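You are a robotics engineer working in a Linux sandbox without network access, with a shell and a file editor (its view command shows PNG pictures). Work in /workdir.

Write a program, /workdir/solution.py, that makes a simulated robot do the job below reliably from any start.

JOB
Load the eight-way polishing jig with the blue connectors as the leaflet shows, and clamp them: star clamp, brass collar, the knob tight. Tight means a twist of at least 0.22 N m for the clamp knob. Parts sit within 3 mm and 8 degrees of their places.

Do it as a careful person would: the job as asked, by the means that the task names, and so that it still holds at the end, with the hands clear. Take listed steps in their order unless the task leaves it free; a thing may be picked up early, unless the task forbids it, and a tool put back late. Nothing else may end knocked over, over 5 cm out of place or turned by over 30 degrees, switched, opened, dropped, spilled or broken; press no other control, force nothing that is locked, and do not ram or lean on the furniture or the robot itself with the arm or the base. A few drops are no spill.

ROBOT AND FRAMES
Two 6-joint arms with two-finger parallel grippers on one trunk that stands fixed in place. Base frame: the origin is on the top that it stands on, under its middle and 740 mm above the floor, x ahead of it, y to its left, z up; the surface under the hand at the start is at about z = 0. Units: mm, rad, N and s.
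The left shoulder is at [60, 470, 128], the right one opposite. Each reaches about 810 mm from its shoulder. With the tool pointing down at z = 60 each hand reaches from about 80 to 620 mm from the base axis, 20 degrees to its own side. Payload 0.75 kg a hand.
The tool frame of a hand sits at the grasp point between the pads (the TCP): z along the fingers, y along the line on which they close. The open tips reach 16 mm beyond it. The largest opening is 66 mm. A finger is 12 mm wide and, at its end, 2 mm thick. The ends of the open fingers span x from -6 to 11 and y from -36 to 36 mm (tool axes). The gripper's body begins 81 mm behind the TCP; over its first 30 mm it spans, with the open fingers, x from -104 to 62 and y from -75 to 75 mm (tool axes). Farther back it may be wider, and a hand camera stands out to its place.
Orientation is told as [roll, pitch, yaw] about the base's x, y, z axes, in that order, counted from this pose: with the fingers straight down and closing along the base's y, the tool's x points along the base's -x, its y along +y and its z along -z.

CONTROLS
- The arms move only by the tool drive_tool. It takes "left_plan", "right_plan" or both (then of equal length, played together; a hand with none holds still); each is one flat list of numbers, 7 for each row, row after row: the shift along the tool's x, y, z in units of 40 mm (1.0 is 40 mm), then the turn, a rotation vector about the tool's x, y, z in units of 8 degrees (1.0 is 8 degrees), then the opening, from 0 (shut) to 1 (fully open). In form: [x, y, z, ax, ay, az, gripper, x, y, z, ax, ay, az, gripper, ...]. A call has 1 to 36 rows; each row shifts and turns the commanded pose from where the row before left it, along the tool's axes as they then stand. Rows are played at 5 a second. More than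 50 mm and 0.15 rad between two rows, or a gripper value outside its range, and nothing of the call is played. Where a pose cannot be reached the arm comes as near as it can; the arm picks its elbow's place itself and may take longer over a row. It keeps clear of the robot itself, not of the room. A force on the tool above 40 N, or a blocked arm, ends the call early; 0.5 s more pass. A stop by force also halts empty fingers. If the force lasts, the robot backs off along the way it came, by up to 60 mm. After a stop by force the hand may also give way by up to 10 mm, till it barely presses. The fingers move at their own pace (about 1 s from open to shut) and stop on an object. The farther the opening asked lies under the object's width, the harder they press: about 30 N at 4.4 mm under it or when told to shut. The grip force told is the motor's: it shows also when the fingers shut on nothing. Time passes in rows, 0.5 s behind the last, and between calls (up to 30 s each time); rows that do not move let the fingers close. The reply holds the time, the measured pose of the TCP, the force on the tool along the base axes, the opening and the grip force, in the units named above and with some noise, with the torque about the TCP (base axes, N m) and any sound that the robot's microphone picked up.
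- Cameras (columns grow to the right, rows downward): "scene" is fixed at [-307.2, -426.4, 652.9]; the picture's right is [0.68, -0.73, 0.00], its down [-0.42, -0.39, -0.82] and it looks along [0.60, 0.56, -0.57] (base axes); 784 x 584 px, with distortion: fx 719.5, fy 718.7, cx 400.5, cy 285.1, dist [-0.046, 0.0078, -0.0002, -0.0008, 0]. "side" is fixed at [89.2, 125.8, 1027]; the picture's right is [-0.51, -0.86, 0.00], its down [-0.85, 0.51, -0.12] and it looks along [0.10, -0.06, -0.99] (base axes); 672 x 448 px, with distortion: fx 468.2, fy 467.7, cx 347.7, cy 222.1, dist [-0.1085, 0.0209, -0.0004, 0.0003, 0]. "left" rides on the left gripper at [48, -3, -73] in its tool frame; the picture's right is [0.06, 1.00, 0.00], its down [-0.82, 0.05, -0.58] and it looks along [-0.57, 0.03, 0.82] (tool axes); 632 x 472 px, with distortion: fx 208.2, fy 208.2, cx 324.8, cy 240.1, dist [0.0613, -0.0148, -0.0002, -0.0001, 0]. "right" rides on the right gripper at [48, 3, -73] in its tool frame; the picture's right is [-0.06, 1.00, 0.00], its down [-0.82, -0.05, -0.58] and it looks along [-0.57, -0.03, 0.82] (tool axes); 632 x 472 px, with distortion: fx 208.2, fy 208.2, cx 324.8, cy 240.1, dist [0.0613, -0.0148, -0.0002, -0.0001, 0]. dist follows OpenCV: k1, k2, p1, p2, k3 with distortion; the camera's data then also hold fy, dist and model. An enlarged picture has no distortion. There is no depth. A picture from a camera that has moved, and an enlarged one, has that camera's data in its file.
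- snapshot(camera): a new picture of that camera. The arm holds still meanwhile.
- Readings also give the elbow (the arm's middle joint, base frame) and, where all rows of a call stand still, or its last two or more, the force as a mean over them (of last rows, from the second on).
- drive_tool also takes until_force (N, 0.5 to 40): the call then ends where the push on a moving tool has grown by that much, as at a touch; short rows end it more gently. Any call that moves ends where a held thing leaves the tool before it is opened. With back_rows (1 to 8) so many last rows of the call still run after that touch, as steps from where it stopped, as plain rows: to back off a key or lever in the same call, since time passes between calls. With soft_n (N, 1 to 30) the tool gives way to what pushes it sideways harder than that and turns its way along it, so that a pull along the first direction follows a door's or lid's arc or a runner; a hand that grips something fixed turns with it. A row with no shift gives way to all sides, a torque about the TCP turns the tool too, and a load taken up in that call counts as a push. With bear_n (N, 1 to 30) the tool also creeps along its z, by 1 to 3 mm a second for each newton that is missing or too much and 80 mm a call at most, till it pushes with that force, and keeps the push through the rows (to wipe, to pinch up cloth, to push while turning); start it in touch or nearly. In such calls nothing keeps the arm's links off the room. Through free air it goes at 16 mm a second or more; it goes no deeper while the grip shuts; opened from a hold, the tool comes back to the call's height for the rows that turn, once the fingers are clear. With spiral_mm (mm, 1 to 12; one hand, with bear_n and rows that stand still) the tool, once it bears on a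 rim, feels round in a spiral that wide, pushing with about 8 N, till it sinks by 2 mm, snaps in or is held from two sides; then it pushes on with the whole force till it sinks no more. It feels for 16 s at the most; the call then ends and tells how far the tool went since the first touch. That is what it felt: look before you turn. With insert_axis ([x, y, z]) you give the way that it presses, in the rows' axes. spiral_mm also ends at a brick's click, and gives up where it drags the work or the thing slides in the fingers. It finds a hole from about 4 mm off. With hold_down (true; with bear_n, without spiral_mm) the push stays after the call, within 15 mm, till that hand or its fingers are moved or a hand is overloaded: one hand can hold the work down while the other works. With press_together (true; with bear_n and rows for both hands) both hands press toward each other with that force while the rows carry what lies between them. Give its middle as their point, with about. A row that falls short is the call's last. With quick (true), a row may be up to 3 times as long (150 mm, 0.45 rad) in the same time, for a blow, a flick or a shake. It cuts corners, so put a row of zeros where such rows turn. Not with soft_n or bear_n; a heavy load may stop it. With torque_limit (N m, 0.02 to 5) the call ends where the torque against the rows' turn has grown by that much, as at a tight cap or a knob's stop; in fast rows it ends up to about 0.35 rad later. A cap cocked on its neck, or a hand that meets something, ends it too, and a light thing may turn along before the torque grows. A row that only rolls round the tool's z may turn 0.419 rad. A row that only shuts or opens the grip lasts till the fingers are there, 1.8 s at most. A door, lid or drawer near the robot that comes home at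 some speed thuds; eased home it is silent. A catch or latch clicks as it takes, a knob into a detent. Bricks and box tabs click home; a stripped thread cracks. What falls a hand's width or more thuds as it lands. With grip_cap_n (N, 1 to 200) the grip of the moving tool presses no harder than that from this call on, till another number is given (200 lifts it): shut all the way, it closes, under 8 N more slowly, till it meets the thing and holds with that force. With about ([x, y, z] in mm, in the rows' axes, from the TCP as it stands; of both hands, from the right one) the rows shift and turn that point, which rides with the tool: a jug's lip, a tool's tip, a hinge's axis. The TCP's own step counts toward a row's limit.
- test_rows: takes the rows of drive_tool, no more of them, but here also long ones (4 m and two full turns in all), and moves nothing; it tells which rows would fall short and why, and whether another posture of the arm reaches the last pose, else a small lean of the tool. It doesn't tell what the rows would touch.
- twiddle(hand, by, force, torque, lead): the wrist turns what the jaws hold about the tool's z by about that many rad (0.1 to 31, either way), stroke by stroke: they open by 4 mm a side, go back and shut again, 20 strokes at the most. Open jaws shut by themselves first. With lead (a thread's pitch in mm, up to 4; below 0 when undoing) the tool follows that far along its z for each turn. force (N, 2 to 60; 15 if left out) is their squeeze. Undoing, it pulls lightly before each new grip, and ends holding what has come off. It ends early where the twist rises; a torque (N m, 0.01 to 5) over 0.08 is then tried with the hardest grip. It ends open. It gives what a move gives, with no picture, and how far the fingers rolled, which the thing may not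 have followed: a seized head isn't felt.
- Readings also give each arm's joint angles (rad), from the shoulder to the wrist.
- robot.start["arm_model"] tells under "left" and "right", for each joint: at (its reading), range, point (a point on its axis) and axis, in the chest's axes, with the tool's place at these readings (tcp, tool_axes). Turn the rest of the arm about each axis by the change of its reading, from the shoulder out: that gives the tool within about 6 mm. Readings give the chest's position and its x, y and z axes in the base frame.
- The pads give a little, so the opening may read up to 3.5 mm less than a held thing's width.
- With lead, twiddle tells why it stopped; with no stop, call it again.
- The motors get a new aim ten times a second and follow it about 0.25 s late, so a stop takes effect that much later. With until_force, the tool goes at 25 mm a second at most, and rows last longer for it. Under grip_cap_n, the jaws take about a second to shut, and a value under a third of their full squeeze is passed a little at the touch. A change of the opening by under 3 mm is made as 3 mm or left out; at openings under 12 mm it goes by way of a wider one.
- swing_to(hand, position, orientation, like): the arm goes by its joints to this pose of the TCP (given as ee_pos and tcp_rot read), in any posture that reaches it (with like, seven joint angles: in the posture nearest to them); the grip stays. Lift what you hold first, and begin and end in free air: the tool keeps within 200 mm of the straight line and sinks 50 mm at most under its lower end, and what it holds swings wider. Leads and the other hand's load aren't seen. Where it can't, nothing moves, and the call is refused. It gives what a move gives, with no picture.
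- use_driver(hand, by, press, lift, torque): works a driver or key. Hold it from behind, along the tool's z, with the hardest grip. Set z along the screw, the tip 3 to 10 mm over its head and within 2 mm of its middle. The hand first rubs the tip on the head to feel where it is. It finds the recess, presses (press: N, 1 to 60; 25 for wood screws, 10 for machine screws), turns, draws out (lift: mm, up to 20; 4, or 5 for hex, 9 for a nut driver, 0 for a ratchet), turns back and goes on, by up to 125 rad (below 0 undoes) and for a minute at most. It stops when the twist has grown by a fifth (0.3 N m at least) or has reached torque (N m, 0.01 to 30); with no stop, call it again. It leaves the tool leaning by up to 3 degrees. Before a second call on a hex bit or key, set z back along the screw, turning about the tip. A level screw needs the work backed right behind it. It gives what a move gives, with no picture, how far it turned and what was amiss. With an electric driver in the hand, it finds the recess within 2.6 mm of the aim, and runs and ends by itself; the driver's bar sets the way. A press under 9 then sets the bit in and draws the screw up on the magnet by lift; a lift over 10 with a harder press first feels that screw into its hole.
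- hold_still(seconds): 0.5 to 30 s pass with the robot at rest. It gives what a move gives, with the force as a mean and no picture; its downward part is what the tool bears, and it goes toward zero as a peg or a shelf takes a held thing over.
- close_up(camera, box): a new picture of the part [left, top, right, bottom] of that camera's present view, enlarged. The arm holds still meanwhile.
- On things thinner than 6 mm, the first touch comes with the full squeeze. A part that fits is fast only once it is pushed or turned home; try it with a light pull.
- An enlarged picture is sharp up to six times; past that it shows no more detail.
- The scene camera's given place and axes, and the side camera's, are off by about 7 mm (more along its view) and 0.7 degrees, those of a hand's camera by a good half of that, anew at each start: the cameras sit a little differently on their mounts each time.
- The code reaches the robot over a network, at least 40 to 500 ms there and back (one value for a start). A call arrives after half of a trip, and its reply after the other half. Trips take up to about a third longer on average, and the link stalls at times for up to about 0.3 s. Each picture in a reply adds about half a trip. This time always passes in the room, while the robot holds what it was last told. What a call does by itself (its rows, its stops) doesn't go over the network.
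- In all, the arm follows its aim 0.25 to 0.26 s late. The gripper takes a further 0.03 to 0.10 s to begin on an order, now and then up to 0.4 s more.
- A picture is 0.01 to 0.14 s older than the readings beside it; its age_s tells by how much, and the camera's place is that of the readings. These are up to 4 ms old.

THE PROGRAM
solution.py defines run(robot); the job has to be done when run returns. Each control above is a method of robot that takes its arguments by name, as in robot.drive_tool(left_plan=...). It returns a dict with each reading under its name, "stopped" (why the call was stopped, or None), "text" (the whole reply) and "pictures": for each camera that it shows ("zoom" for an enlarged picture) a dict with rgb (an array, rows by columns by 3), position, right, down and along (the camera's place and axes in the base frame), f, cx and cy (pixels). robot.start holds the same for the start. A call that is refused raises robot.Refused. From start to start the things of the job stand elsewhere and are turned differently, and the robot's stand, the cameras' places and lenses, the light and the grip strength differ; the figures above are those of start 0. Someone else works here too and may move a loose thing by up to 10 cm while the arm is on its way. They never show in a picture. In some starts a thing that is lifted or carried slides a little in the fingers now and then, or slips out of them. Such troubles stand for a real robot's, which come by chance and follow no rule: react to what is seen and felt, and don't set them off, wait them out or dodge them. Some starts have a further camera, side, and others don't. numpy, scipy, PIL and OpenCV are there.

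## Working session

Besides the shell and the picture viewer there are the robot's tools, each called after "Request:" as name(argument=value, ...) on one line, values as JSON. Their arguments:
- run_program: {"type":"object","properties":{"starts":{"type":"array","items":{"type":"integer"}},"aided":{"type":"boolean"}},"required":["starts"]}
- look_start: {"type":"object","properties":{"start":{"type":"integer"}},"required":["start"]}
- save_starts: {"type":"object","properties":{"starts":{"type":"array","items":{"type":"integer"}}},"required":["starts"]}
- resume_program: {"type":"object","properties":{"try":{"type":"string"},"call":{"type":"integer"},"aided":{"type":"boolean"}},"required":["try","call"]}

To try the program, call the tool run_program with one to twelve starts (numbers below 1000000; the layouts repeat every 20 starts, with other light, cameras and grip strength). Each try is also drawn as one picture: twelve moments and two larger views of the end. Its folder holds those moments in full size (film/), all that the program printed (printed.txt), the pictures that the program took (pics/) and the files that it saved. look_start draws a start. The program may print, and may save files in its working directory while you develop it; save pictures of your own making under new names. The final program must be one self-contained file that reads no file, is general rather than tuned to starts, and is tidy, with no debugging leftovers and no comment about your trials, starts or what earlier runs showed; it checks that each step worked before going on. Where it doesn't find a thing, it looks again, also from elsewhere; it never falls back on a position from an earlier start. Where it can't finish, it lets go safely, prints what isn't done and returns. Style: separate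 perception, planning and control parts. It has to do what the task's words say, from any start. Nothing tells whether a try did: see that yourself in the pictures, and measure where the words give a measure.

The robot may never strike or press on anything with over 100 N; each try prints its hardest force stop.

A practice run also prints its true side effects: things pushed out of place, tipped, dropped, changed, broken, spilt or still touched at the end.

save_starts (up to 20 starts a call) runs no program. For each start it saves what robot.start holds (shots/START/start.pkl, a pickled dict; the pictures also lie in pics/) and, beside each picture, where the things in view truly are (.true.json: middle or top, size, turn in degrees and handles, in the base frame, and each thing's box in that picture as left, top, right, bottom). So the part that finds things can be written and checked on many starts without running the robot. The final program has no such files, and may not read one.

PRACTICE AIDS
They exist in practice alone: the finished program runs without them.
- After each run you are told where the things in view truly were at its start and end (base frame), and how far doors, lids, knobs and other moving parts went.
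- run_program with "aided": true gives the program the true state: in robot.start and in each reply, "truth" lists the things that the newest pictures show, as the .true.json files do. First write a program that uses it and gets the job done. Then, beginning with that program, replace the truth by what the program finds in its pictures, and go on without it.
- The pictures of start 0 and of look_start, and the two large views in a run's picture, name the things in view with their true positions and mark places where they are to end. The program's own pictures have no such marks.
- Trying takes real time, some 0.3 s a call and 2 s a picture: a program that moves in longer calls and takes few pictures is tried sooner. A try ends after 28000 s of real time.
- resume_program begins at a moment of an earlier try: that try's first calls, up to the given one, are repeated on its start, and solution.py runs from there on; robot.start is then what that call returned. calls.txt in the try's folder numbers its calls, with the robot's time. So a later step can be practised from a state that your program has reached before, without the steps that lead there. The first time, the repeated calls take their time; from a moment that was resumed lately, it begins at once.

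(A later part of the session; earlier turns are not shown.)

View /workdir/pics/scenes0.png

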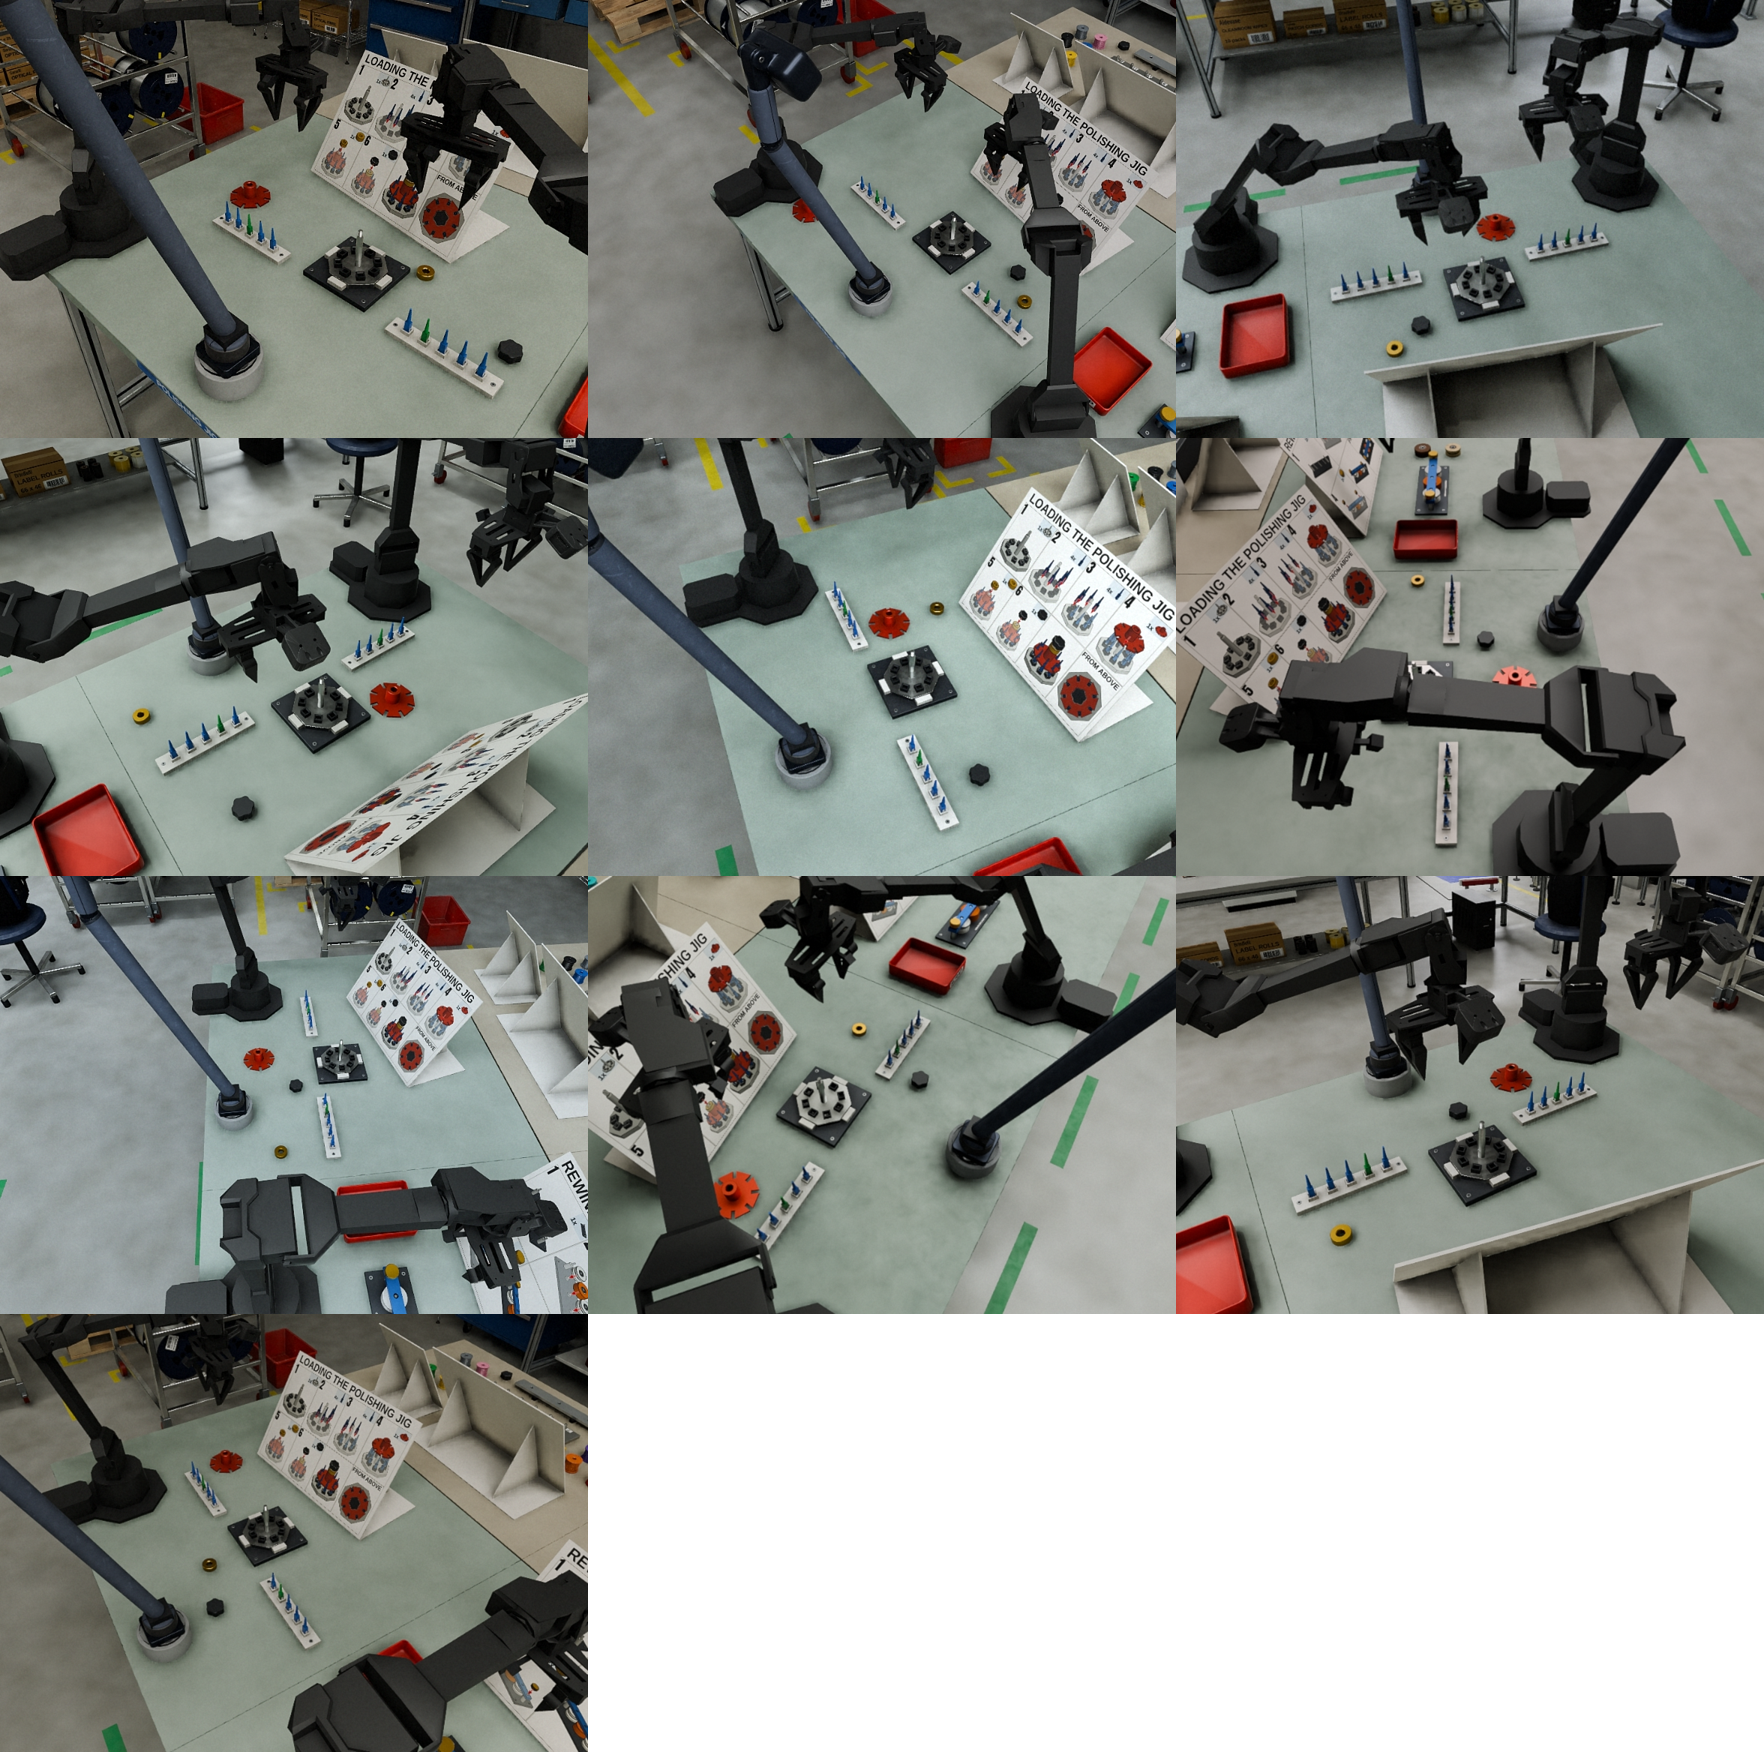

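```bash
cd /workdir; cat > solution.py <<'EOF'
import numpy as np
def run(robot):
    print([m for m in dir(robot) if not m.startswith('_')])
    for box in ([490,70,650,230],[610,110,784,270],[490,170,650,330],[580,230,780,410],[365,265,495,385],[310,185,430,285],[400,385,500,530],[440,205,490,250],[495,425,550,475]):
        r=robot.close_up(camera='scene',box=box)
        p=r['pictures']['zoom']
        print(r['text'][:200],{k:(v if k!='rgb' else v.shape) for k,v in p.items()})
EOF
```

```text
(no output)
```

Request:
run_program(starts=[4], aided=true)

```text
start 4: the program ran to its end; ended at 6 s after 9 calls; force stops 0; side effects: none; picture: runs/002_start4/film.png
truly, at the start (base frame, mm): unpolished connector middle [190.0, 379.0, 36.0], turned -90.0 degrees; unpolished connector middle [190.0, 347.0, 36.0], turned -90.0 degrees; unpolished connector middle [190.0, 283.0, 36.0], turned -90.0 degrees; unpolished connector middle [190.0, 251.0, 36.0], turned -90.0 degrees; unpolished connector middle [190.0, -51.0, 36.0], turned -90.0 degrees; unpolished connector middle [190.0, -115.0, 36.0], turned -90.0 degrees; unpolished connector middle [190.0, -147.0, 36.0], turned -90.0 degrees; unpolished connector middle [190.0, -179.0, 36.0], turned -90.0 degrees; star clamp middle [275.0, 268.0, 17.0], turned -153.0 degrees; brass collar middle [390.0, 264.0, 6.0], turned 69.0 degrees; clamp knob middle [281.0, -144.0, 10.0], turned -17.0 degrees; brass thumb nut middle [255.0, -500.0, 53.0], turned -90.0 degrees; leaflet middle [519.0, -600.0, 133.0], turned -90.0 degrees; guide pulley middle [255.0, -542.0, 23.0], turned -90.0 degrees; bridge bar middle [255.0, -600.0, 41.0], turned -90.0 degrees; scrap tray middle [260.0, -360.0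, 18.0], turned -90.0 degrees
truly, at the end (base frame, mm): unpolished connector middle [190.0, 379.0, 36.0], turned -90.0 degrees; unpolished connector middle [190.0, 347.0, 36.0], turned -90.0 degrees; unpolished connector middle [190.0, 283.0, 36.0], turned -90.0 degrees; unpolished connector middle [190.0, 251.0, 36.0], turned -90.0 degrees; unpolished connector middle [190.0, -51.0, 36.0], turned -90.0 degrees; unpolished connector middle [190.0, -115.0, 36.0], turned -90.0 degrees; unpolished connector middle [190.0, -147.0, 36.0], turned -90.0 degrees; unpolished connector middle [190.0, -179.0, 36.0], turned -90.0 degrees; star clamp middle [275.0, 268.0, 17.0], turned -153.0 degrees; brass collar middle [390.0, 264.0, 6.0], turned 69.0 degrees; clamp knob middle [281.0, -144.0, 10.0], turned -17.0 degrees; brass thumb nut middle [255.0, -500.0, 53.0], turned -90.0 degrees; leaflet middle [519.0, -600.0, 133.0], turned -90.0 degrees; guide pulley middle [255.0, -542.0, 23.0], turned -90.0 degrees; bridge bar middle [255.0, -600.0, 41.0], turned -90.0 degrees; scrap tray middle [260.0, -360.0, 18.0], turned -90.0 degrees
'cx': -224.5, 'cy': 784.0, 'age_s': 0.035, 'rgb': (585, 784, 3)}
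3.59 times; it has an f, cx and cy of its own {'position': array([ -47.5, -531.3,  931.1]), 'right': array([ 0.9235, -0.3836,  0.    ]), 'down': array([-0.2916, -0.7019, -0.6498]), 'along': array([ 0.2493,  0.6001, -0.7601]), 'f': 2738.5, 'cx': -686.0, 'cy': 639.1, 'age_s': 0.044, 'rgb': (585, 784, 3)}
3.63 times; it has an f, cx and cy of its own {'position': array([ -47.5, -531.3,  931.1]), 'right': array([ 0.9235, -0.3836,  0.    ]), 'down': array([-0.2916, -0.7019, -0.6498]), 'along': array([ 0.2493,  0.6001, -0.7601]), 'f': 2764.3, 'cx': -226.5, 'cy': 420.6, 'age_s': 0.039, 'rgb': (585, 784, 3)}
3.20 times; it has an f, cx and cy of its own {'position': array([ -47.5, -531.3,  931.1]), 'right': array([ 0.9235, -0.3836,  0.    ]), 'down': array([-0.2916, -0.7019, -0.6498]), 'along': array([ 0.2493,  0.6001, -0.7601]), 'f': 2440.4, 'cx': -512.9, 'cy': 178.6, 'age_s': 0.035, 'rgb': (585, 784, 3)}
4.86 times; it has an f, cx and cy of its own {'position': array([ -47.5, -531.3,  931.1]), 'right': array([ 0.9235, -0.3836,  0.    ]), 'down': array([-0.2916, -0.7019, -0.6498]), 'along': array([ 0.2493,  0.6001, -0.7601]), 'f': 3702.6, 'cx': 248.0, 'cy': 97.7, 'age_s': 0.031, 'rgb': (585, 784, 3)}
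5.83 times; it has an f, cx and cy of its own {'position': array([ -47.5, -531.3,  931.1]), 'right': array([ 0.9235, -0.3836,  0.    ]), 'down': array([-0.2916, -0.7019, -0.6498]), 'along': array([ 0.2493,  0.6001, -0.7601]), 'f': 4442.5, 'cx': 569.9, 'cy': 585.2, 'age_s': 0.017, 'rgb': (585, 784, 3)}
3.99 times; it has an f, cx and cy of its own {'position': array([ -47.5, -531.3,  931.1]), 'right': array([ 0.9235, -0.3836,  0.    ]), 'down': array([-0.2916, -0.7019, -0.6498]), 'along': array([ 0.2493,  0.6001, -0.7601]), 'f': 3040.2, 'cx': 193.0, 'cy': -399.6, 'age_s': 0.036, 'rgb': (585, 784, 3)}
12.95 times; it has an f, cx and cy of its own {'position': array([ -47.5, -531.3,  931.1]), 'right': array([ 0.9235, -0.3836,  0.    ]), 'down': array([-0.2916, -0.7019, -0.6498]), 'along': array([ 0.2493,  0.6001, -0.7601]), 'f': 9866.6, 'cx': -444.2, 'cy': 1040.2, 'age_s': 0.032, 'rgb': (585, 784, 3)}
11.55 times; it has an f, cx and cy of its own {'position': array([ -47.5, -531.3,  931.1]), 'right': array([ 0.9235, -0.3836,  0.    ]), 'down': array([-0.2916, -0.7019, -0.6498]), 'along': array([ 0.2493,  0.6001, -0.7601]), 'f': 8796.0, 'cx': -1023.2, 'cy': -1621.7, 'age_s': 0.027, 'rgb': (585, 784, 3)}
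```

```bash
cd /workdir; ls -R runs | head -60; cat runs/002_start4/printed.txt | head -5 | cut -c1-600; cat runs/002_start4/calls.txt; cat > mont.py <<'EOF'
import sys
from PIL import Image, ImageDraw
def mont(files,out,cols=2,w=784):
    ims=[Image.open(f).convert('RGB') for f in files]
    h=int(w*ims[0].height/ims[0].width)
    rows=(len(ims)+cols-1)//cols
    W=Image.new('RGB',(w*cols,h*rows),'white')
    for i,(im,f) in enumerate(zip(ims,files)):
        im=im.resize((w,h),Image.LANCZOS)
        ImageDraw.Draw(im).text((4,4),f.split('/')[-1],fill=(255,0,255))
        W.paste(im,((i%cols)*w,(i//cols)*h))
    W.save(out)
if __name__=='__main__':
    mont(sys.argv[4:],sys.argv[1],int(sys.argv[2]),int(sys.argv[3]))
EOF
python3 mont.py pics/m1.png 2 784 $(ls runs/002_start4/pics/*zoom*.png | head -4);python3 mont.py pics/m2.png 2 784 $(ls runs/002_start4/pics/*zoom*.png | tail -5)
```

```text
runs:
002_start4

runs/002_start4:
calls.txt
film
film.png
pics
printed.txt
solution.py

runs/002_start4/film:
00_0s.png
01_0s.png
02_0s.png
03_6s.png
04_6s.png
05_6s.png
06_6s.png
07_6s.png
08_6s.png
09_6s.png
10_6s.png
11_6s.png

runs/002_start4/pics:
000_left.json
000_left.png
000_right.json
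000_right.png
000_scene.json
000_scene.png
000_side.json
000_side.png
001_zoom.json
001_zoom.png
002_zoom.json
002_zoom.png
003_zoom.json
003_zoom.png
004_zoom.json
004_zoom.png
005_zoom.json
005_zoom.png
006_zoom.json
006_zoom.png
007_zoom.json
007_zoom.png
008_zoom.json
008_zoom.png
009_zoom.json
009_zoom.png
['Refused', 'start']
3.61 times; it has an f, cx and cy of its own {'position': array([ -47.5, -531.3,  931.1]), 'right': array([ 0.9235, -0.3836,  0.    ]), 'down': array([-0.2916, -0.7019, -0.6498]), 'along': array([ 0.2493,  0.6001, -0.7601]), 'f': 2749.9, 'cx': -224.5, 'cy': 784.0, 'age_s': 0.035, 'rgb': (585, 784, 3)}
3.59 times; it has an f, cx and cy of its own {'position': array([ -47.5, -531.3,  931.1]), 'right': array([ 0.9235, -0.3836,  0.    ]), 'down': array([-0.2916, -0.7019, -0.6498]), 'along': array([ 0.2493,  0.6001, -0.7601]), 'f': 2738.5, 'cx': -686.0, 'cy': 639.1, 'age_s': 0.044, 'rgb': (585, 784, 3)}
3.63 times; it has an f, cx and cy of its own {'position': array([ -47.5, -531.3,  931.1]), 'right': array([ 0.9235, -0.3836,  0.    ]), 'down': array([-0.2916, -0.7019, -0.6498]), 'along': array([ 0.2493,  0.6001, -0.7601]), 'f': 2764.3, 'cx': -226.5, 'cy': 420.6, 'age_s': 0.039, 'rgb': (585, 784, 3)}
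3.20 times; it has an f, cx and cy of its own {'position': array([ -47.5, -531.3,  931.1]), 'right': array([ 0.9235, -0.3836,  0.    ]), 'down': array([-0.2916, -0.7019, -0.6498]), 'along': array([ 0.2493,  0.6001, -0.7601]), 'f': 2440.4, 'cx': -512.9, 'cy': 178.6, 'age_s': 0.035, 'rgb': (585, 784, 3)}
1 0.3 s close_up
2 0.9 s close_up
3 1.6 s close_up
4 2.3 s close_up
5 2.9 s close_up
6 3.6 s close_up
7 4.2 s close_up
8 4.9 s close_up
9 5.5 s close_up
```

View /workdir/pics/m1.png

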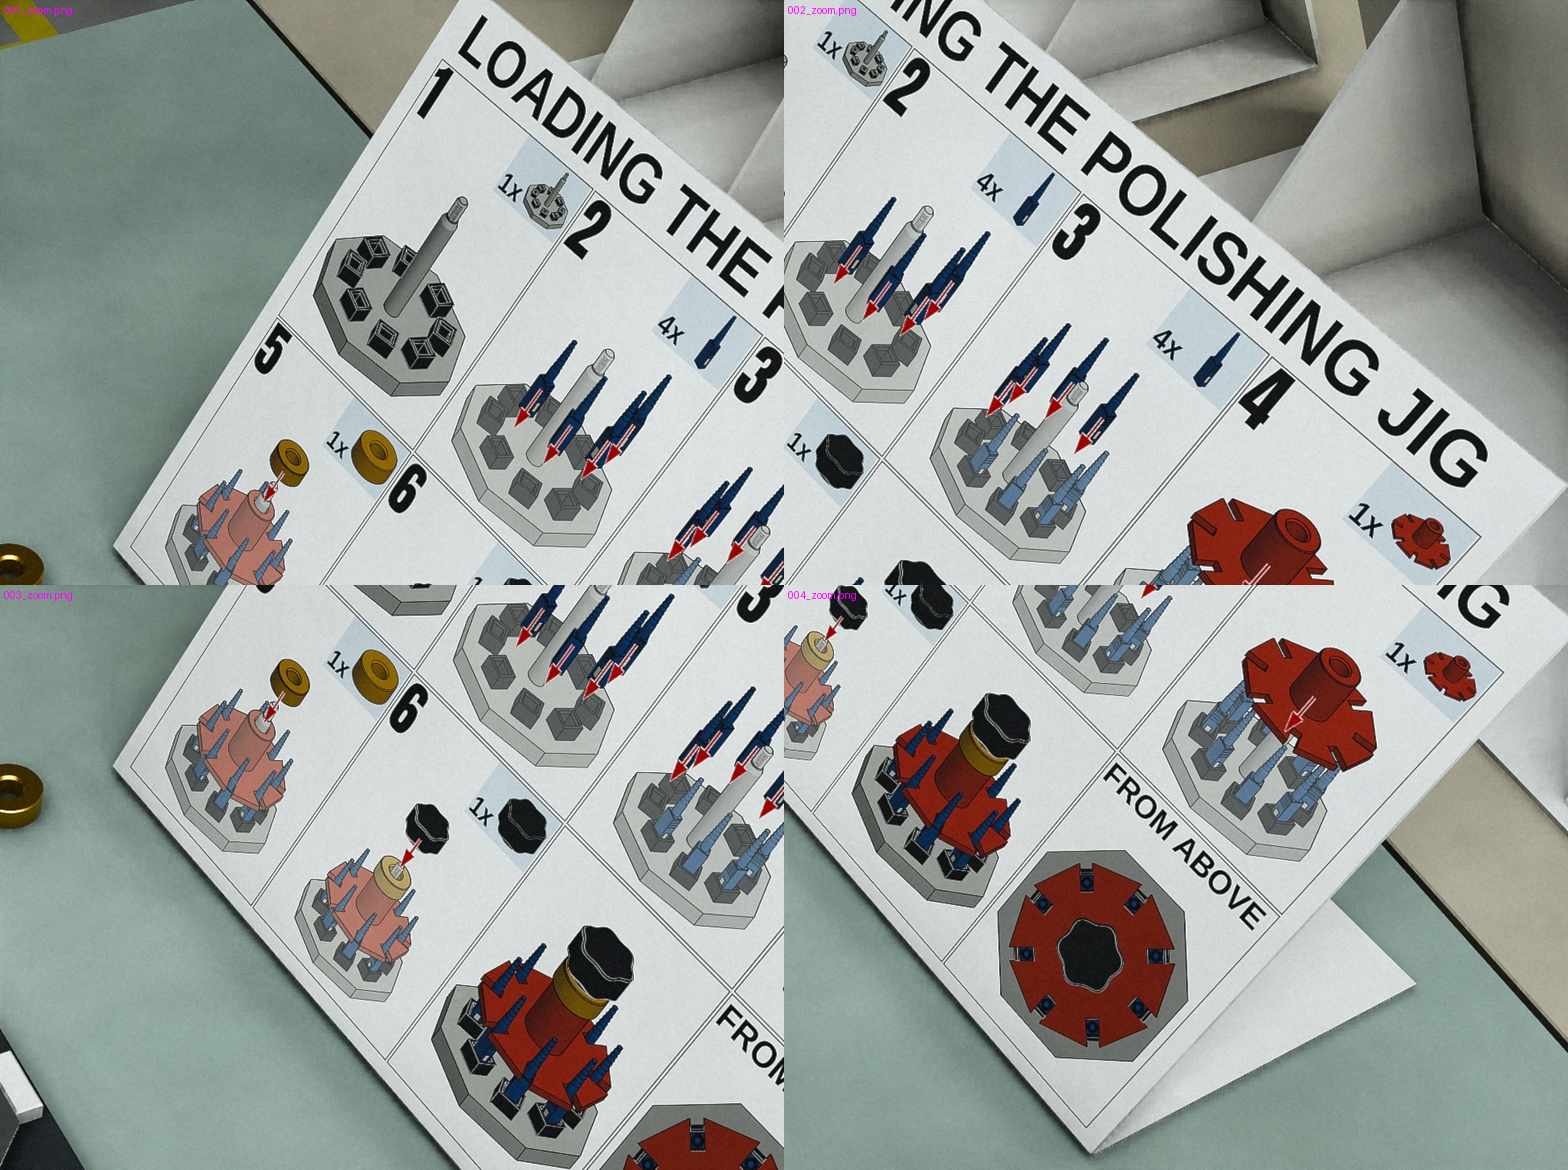

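View /workdir/pics/m2.png

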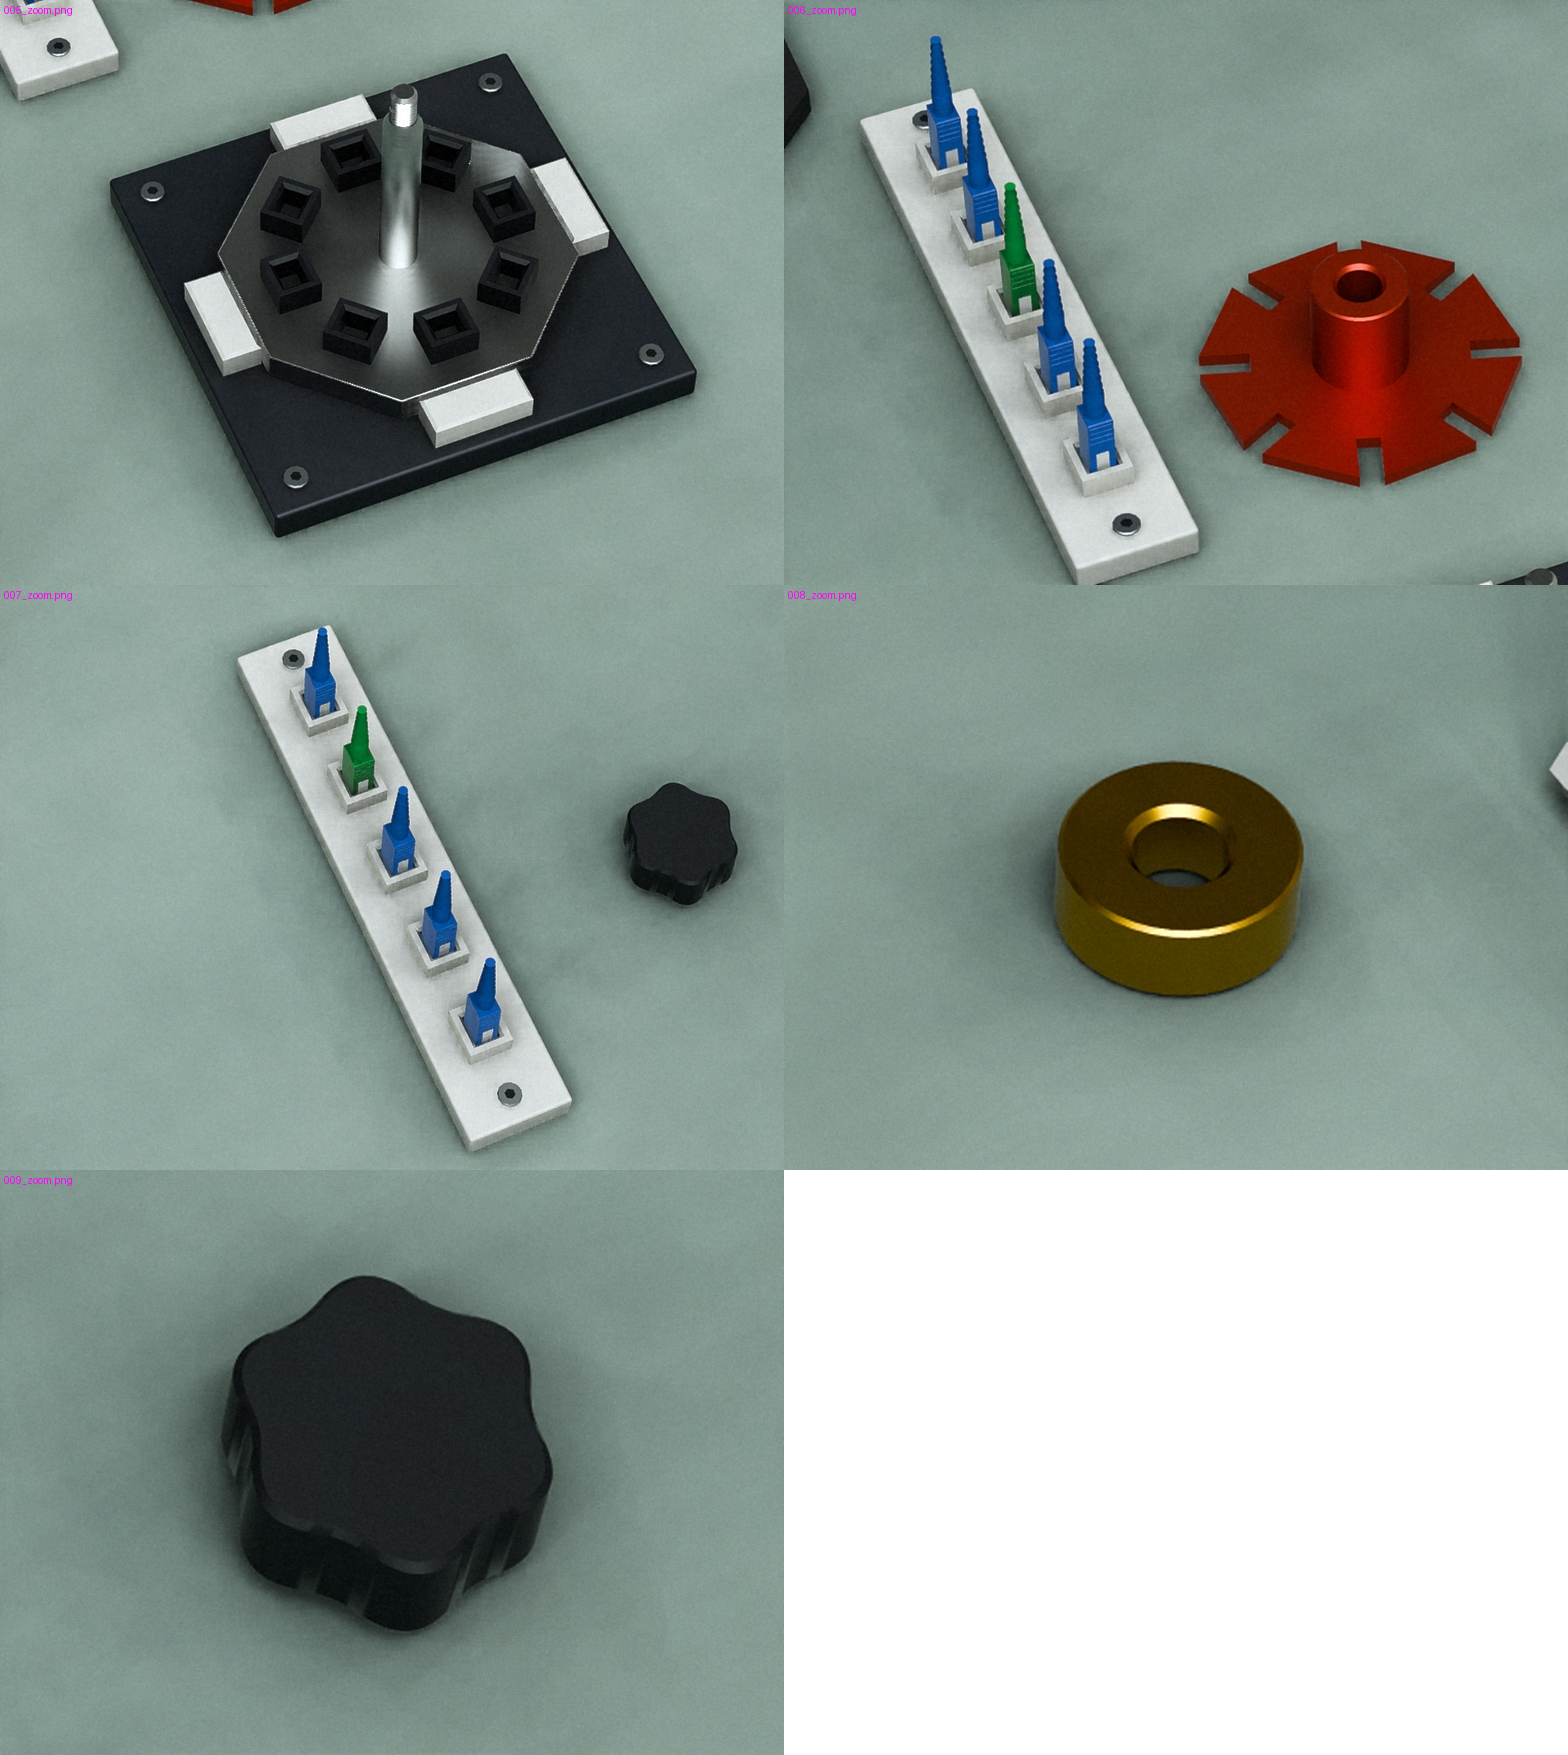

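```bash
cd /workdir; cat > explib.py <<'EOF'
import numpy as np, time, pickle
from scipy.spatial.transform import Rotation as Rot
R0=np.diag([-1.,1.,-1.])
def rpy2R(r): return Rot.from_euler('xyz',r).as_matrix()@R0
def R2rpy(R): return Rot.from_matrix(R@R0.T).as_euler('xyz')
def pose(r,h): return np.array(r[h+'_ee_pos'],float),rpy2R(r[h+'_tcp_rot'])
def rows_to(p0,Ra,p1,Rb,g,step=30.,astep=0.12,n=None):
    rv=Rot.from_matrix(Ra.T@Rb).as_rotvec()
    if n is None: n=int(max(1,np.ceil(np.linalg.norm(p1-p0)/step),np.ceil(np.linalg.norm(rv)/astep)))
    out=[];R=Ra
    for i in range(n):
        d=R.T@(p1-p0)/n
        out+=list(d/40)+list(rv/n/np.radians(8))+[g]
        R=R@Rot.from_rotvec(rv/n).as_matrix()
    return [float(x) for x in out]
def show(r,h,tag=''):
    print(tag,'t',r['t'],r[h+'_ee_pos'],r[h+'_tcp_rot'],'F',r[h+'_force'],'w',r[h+'_gripper_width'],r[h+'_grip_force'],'stop',r['stopped'],list(r['pictures']))
EOF
cat explib.py > solution.py; cat >> solution.py <<'EOF'
def run(robot):
    r=robot.start
    h='left'
    p,R=pose(r,h)
    t0=time.time()
    r=robot.drive_tool(left_plan=[0,0,0,0,0,0,1]); show(r,h,'zero'); print(r['text']); print(time.time()-t0)
    for i in range(3):
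        r=robot.drive_tool(left_plan=[0,0,0,0,0,0,1]); show(r,h,'zero')
    print(time.time()-t0)
    p,R=pose(r,h)
    tgt=np.array([250,200,110.])
    r=robot.drive_tool(left_plan=rows_to(p,R,tgt,R0,1)); show(r,h,'to '+str(tgt))
    r=robot.hold_still(seconds=1); show(r,h,'hold')
    for i in range(8):
        r=robot.drive_tool(left_plan=[-0.5/40,0,0,0,0,0,1]); show(r,h,'x+.5')
    for i in range(8):
        r=robot.drive_tool(left_plan=[0.5/40,0,0,0,0,0,1]); show(r,h,'x-.5')
    print(time.time()-t0)
    r=robot.snapshot(camera='left'); print(r['text'], list(r))
    print(time.time()-t0)
    r=robot.close_up(camera='left',box=[220,160,430,320]); print(r['text'], list(r))
    print(time.time()-t0)
    r=robot.drive_tool(left_plan=[0,0,0,0,0,0,0]); show(r,h,'shut')
    r=robot.snapshot(camera='left')
    r=robot.close_up(camera='left',box=[270,190,375,270])
    r=robot.close_up(camera='side',box=[150,150,300,260])
EOF
```

```text
(no output)
```

Request:
run_program(starts=[0], aided=true)

```text
start 0: the program ran to its end; ended at 21 s after 28 calls; force stops 0; side effects: none; picture: runs/003_start0/film.png
truly, at the start (base frame, mm): unpolished connector middle [240.0, 279.0, 36.0], turned -90.0 degrees; unpolished connector middle [240.0, 247.0, 36.0], turned -90.0 degrees; unpolished connector middle [240.0, 183.0, 36.0], turned -90.0 degrees; unpolished connector middle [240.0, 151.0, 36.0], turned -90.0 degrees; unpolished connector middle [240.0, -151.0, 36.0], turned -90.0 degrees; unpolished connector middle [240.0, -215.0, 36.0], turned -90.0 degrees; unpolished connector middle [240.0, -247.0, 36.0], turned -90.0 degrees; unpolished connector middle [240.0, -279.0, 36.0], turned -90.0 degrees; star clamp middle [344.0, 327.0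, 17.0], turned 115.0 degrees; brass collar middle [387.0, -94.0, 6.0], turned -49.0 degrees; clamp knob middle [314.0, -292.0, 10.0], turned 58.0 degrees; unpolished connector middle [240.0, -183.0, 36.0], turned -90.0 degrees; unpolished connector middle [240.0, 215.0, 36.0], turned -90.0 degrees; eight-way polishing jig middle [305.0, 0.0, 56.0], turned -90.0 degrees; leaflet middle [574.0, 79.0, 133.0], turned -100.0 degrees; scrap tray middle [310.0, -460.0, 18.0], turned -90.0 degrees
truly, at the end (base frame, mm): unpolished connector middle [240.0, 279.0, 36.0], turned -90.0 degrees; unpolished connector middle [240.0, 247.0, 36.0], turned -90.0 degrees; unpolished connector middle [240.0, 183.0, 36.0], turned -90.0 degrees; unpolished connector middle [240.0, 151.0, 36.0], turned -90.0 degrees; unpolished connector middle [240.0, -151.0, 36.0], turned -90.0 degrees; unpolished connector middle [240.0, -215.0, 36.0], turned -90.0 degrees; unpolished connector middle [240.0, -247.0, 36.0], turned -90.0 degrees; unpolished connector middle [240.0, -279.0, 36.0], turned -90.0 degrees; star clamp middle [344.0, 327.0, 17.0], turned 115.0 degrees; brass collar middle [387.0, -94.0, 6.0], turned -49.0 degrees; clamp knob middle [314.0, -292.0, 10.0], turned 58.0 degrees; unpolished connector middle [240.0, 215.0, 36.0], turned -90.0 degrees; unpolished connector middle [240.0, -183.0, 36.0], turned -90.0 degrees; eight-way polishing jig middle [305.0, 0.0, 56.0], turned -90.0 degrees; leaflet middle [574.0, 79.0, 133.0], turned -100.0 degrees; scrap tray middle [310.0, -460.0, 18.0], turned -90.0 degrees
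0.0, 0.0, 1.0]]
0.41794586181640625
zero t 1.6 [356.5, 217.0, 225.2] [0.009, 0.012, -0.004] F [-4.2, 3.9, -4.6] w 66.0 0.0 stop None []
zero t 2.4 [356.5, 216.9, 225.3] [0.009, 0.012, -0.004] F [-4.3, 3.1, -3.3] w 66.0 0.0 stop None []
zero t 3.2 [356.5, 216.9, 225.4] [0.009, 0.012, -0.004] F [-3.0, 2.6, -3.7] w 66.0 0.0 stop None []
1.5148744583129883
to [250. 200. 110.] t 4.9 [250.0, 197.6, 107.1] [0.007, 0.007, -0.002] F [6.6, -9.5, 0.5] w 66.0 0.0 stop None []
hold t 6.5 [249.9, 197.8, 106.8] [0.007, 0.005, -0.002] F [6.0, -8.2, 1.0] w 66.0 0.0 stop None []
x+.5 t 7.3 [249.8, 197.9, 106.7] [0.007, 0.005, -0.002] F [5.8, -8.2, 0.4] w 66.0 0.0 stop None []
x+.5 t 8.1 [250.4, 198.5, 106.6] [0.007, 0.005, 0.0] F [5.5, -8.5, 0.9] w 66.0 0.1 stop None []
x+.5 t 8.8 [250.9, 198.9, 106.6] [0.007, 0.005, 0.0] F [5.2, -8.3, -2.4] w 66.0 0.0 stop None []
x+.5 t 9.6 [250.8, 199.0, 106.6] [0.007, 0.005, 0.0] F [4.1, -8.3, -1.7] w 66.0 0.1 stop None []
x+.5 t 10.4 [250.8, 199.1, 106.7] [0.007, 0.005, 0.0] F [3.1, -3.5, -1.5] w 66.0 0.1 stop None []
x+.5 t 11.2 [251.9, 199.6, 106.5] [0.007, 0.004, 0.002] F [1.3, -1.7, -2.0] w 66.0 0.1 stop None []
x+.5 t 12.0 [252.0, 199.5, 106.6] [0.007, 0.004, 0.002] F [0.7, -1.9, -2.7] w 66.0 0.0 stop None []
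x+.5 t 12.7 [252.1, 199.5, 106.7] [0.007, 0.004, 0.002] F [1.4, -1.4, -3.3] w 66.0 0.0 stop None []
x-.5 t 13.5 [252.1, 199.5, 106.8] [0.005, 0.003, 0.002] F [1.0, -1.8, -2.4] w 66.0 0.1 stop None []
x-.5 t 14.3 [252.1, 199.5, 106.9] [0.005, 0.003, 0.002] F [1.9, -4.0, -2.7] w 66.0 0.1 stop None []
x-.5 t 15.1 [252.2, 199.5, 106.9] [0.005, 0.003, 0.002] F [2.3, -4.4, -3.0] w 66.0 0.0 stop None []
x-.5 t 15.8 [252.2, 199.5, 107.0] [0.005, 0.003, 0.002] F [5.0, -7.1, -2.1] w 66.0 0.0 stop None []
x-.5 t 16.6 [252.1, 199.6, 107.0] [0.005, 0.003, 0.002] F [4.3, -6.3, -2.4] w 66.0 0.2 stop None []
x-.5 t 17.4 [252.2, 199.6, 107.3] [0.005, 0.002, 0.002] F [4.5, -5.7, -1.9] w 66.0 0.0 stop None []
x-.5 t 18.2 [252.0, 199.5, 107.3] [0.005, 0.002, 0.002] F [4.4, -5.8, -2.4] w 66.0 0.0 stop None []
x-.5 t 18.9 [251.5, 199.3, 107.6] [0.005, 0.002, 0.0] F [7.3, -8.4, -1.7] w 66.0 0.1 stop None []
9.454545974731445
taken ['stopped', 'text', 'taken', 'truth', 'pictures']
9.955714225769043
2.98 times; it has an f, cx and cy of its own ['stopped', 'text', '2.98 times; it has an f, cx and cy of its own', 'truth', 'pictures']
10.399707555770874
shut t 20.8 [250.9, 200.0, 107.0] [0.006, 0.002, 0.002] F [5.7, -7.4, -1.9] w 0.0 22.8 stop None []
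```

```bash
cd /workdir; ls runs/003_start0/pics; head -c 1500 runs/003_start0/printed.txt; python3 mont.py pics/m1.png 2 700 $(ls runs/003_start0/pics/*.png | tail -5 | head -4)
```

```text
000_left.json
000_left.png
000_right.json
000_right.png
000_scene.json
000_scene.png
000_side.json
000_side.png
026_left.json
026_left.png
027_zoom.json
027_zoom.png
029_left.json
029_left.png
030_zoom.json
030_zoom.png
031_zoom.json
031_zoom.png
zero t 0.8 [356.4, 217.0, 225.2] [0.009, 0.012, -0.004] F [-4.4, 4.0, -3.7] w 66.0 0.1 stop None []
t: 0.8
left_ee_pos: [356.4, 217.0, 225.2]
left_tcp_rot: [0.009, 0.012, -0.004]
left_force: [-4.4, 4.0, -3.7]
left_mean force: [-3.99, 3.36, -3.33]
left_wrist_torque: [-0.13, -0.32, -0.03]
left_gripper_width: 66.0
left_grip_force: 0.1
left_joint angles: [0.707, 0.112, 0.0, 1.44, 0.002, 1.604, 0.702]
left_elbow: [131.1, 409.9, 419.3]
right_ee_pos: [329.3, -126.2, 224.4]
right_tcp_rot: [-0.016, 0.009, 0.003]
right_force: [-3.5, -3.7, -2.7]
right_mean force: [-1.96, -3.06, -1.85]
right_wrist_torque: [0.29, -0.09, 0.02]
right_gripper_width: 66.0
right_grip_force: 0.1
right_joint angles: [0.908, 0.284, 0.0, 1.204, -0.002, 1.67, 0.902]
right_elbow: [147.0, -359.0, 398.9]
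left joints allow a turn about the tool's z of: [3.665, -2.269]
chest position: [-0.1, -0.0, 127.9]
chest axes: [[1.0, 0.0, 0.0], [0.0, 1.0, 0.0], [0.0, 0.0, 1.0]]
0.41794586181640625
zero t 1.6 [356.5, 217.0, 225.2] [0.009, 0.012, -0.004] F [-4.2, 3.9, -4.6] w 66.0 0.0 stop None []
zero t 2.4 [356.5, 216.9, 225.3] [0.009, 0.012, -0.004] F [-4.3, 3.1, -3.3] w 66.0 0.0 stop None []
zero t 3.2 [356.5, 216.9, 225.4] [0.009, 0.012, -0.004] F [-3.0, 2.6, -3.7] w 66.0 0.0 stop None []
1.5148744583129883
to [250. 200. 110.] t 4.9 [250.0, 197.6, 107.1] [0.007, 0.007, -0.002] F [6.6, -9.5, 0.5] w 66.0 0.0 stop None []
hold t 6.5 [249.9, 197.8, 106.8] [0.007, 0.005, -0.002] F [6.0, -8.2, 1.0] w 66.0 0.0 stop None []
x+.5 t 7.3 
```

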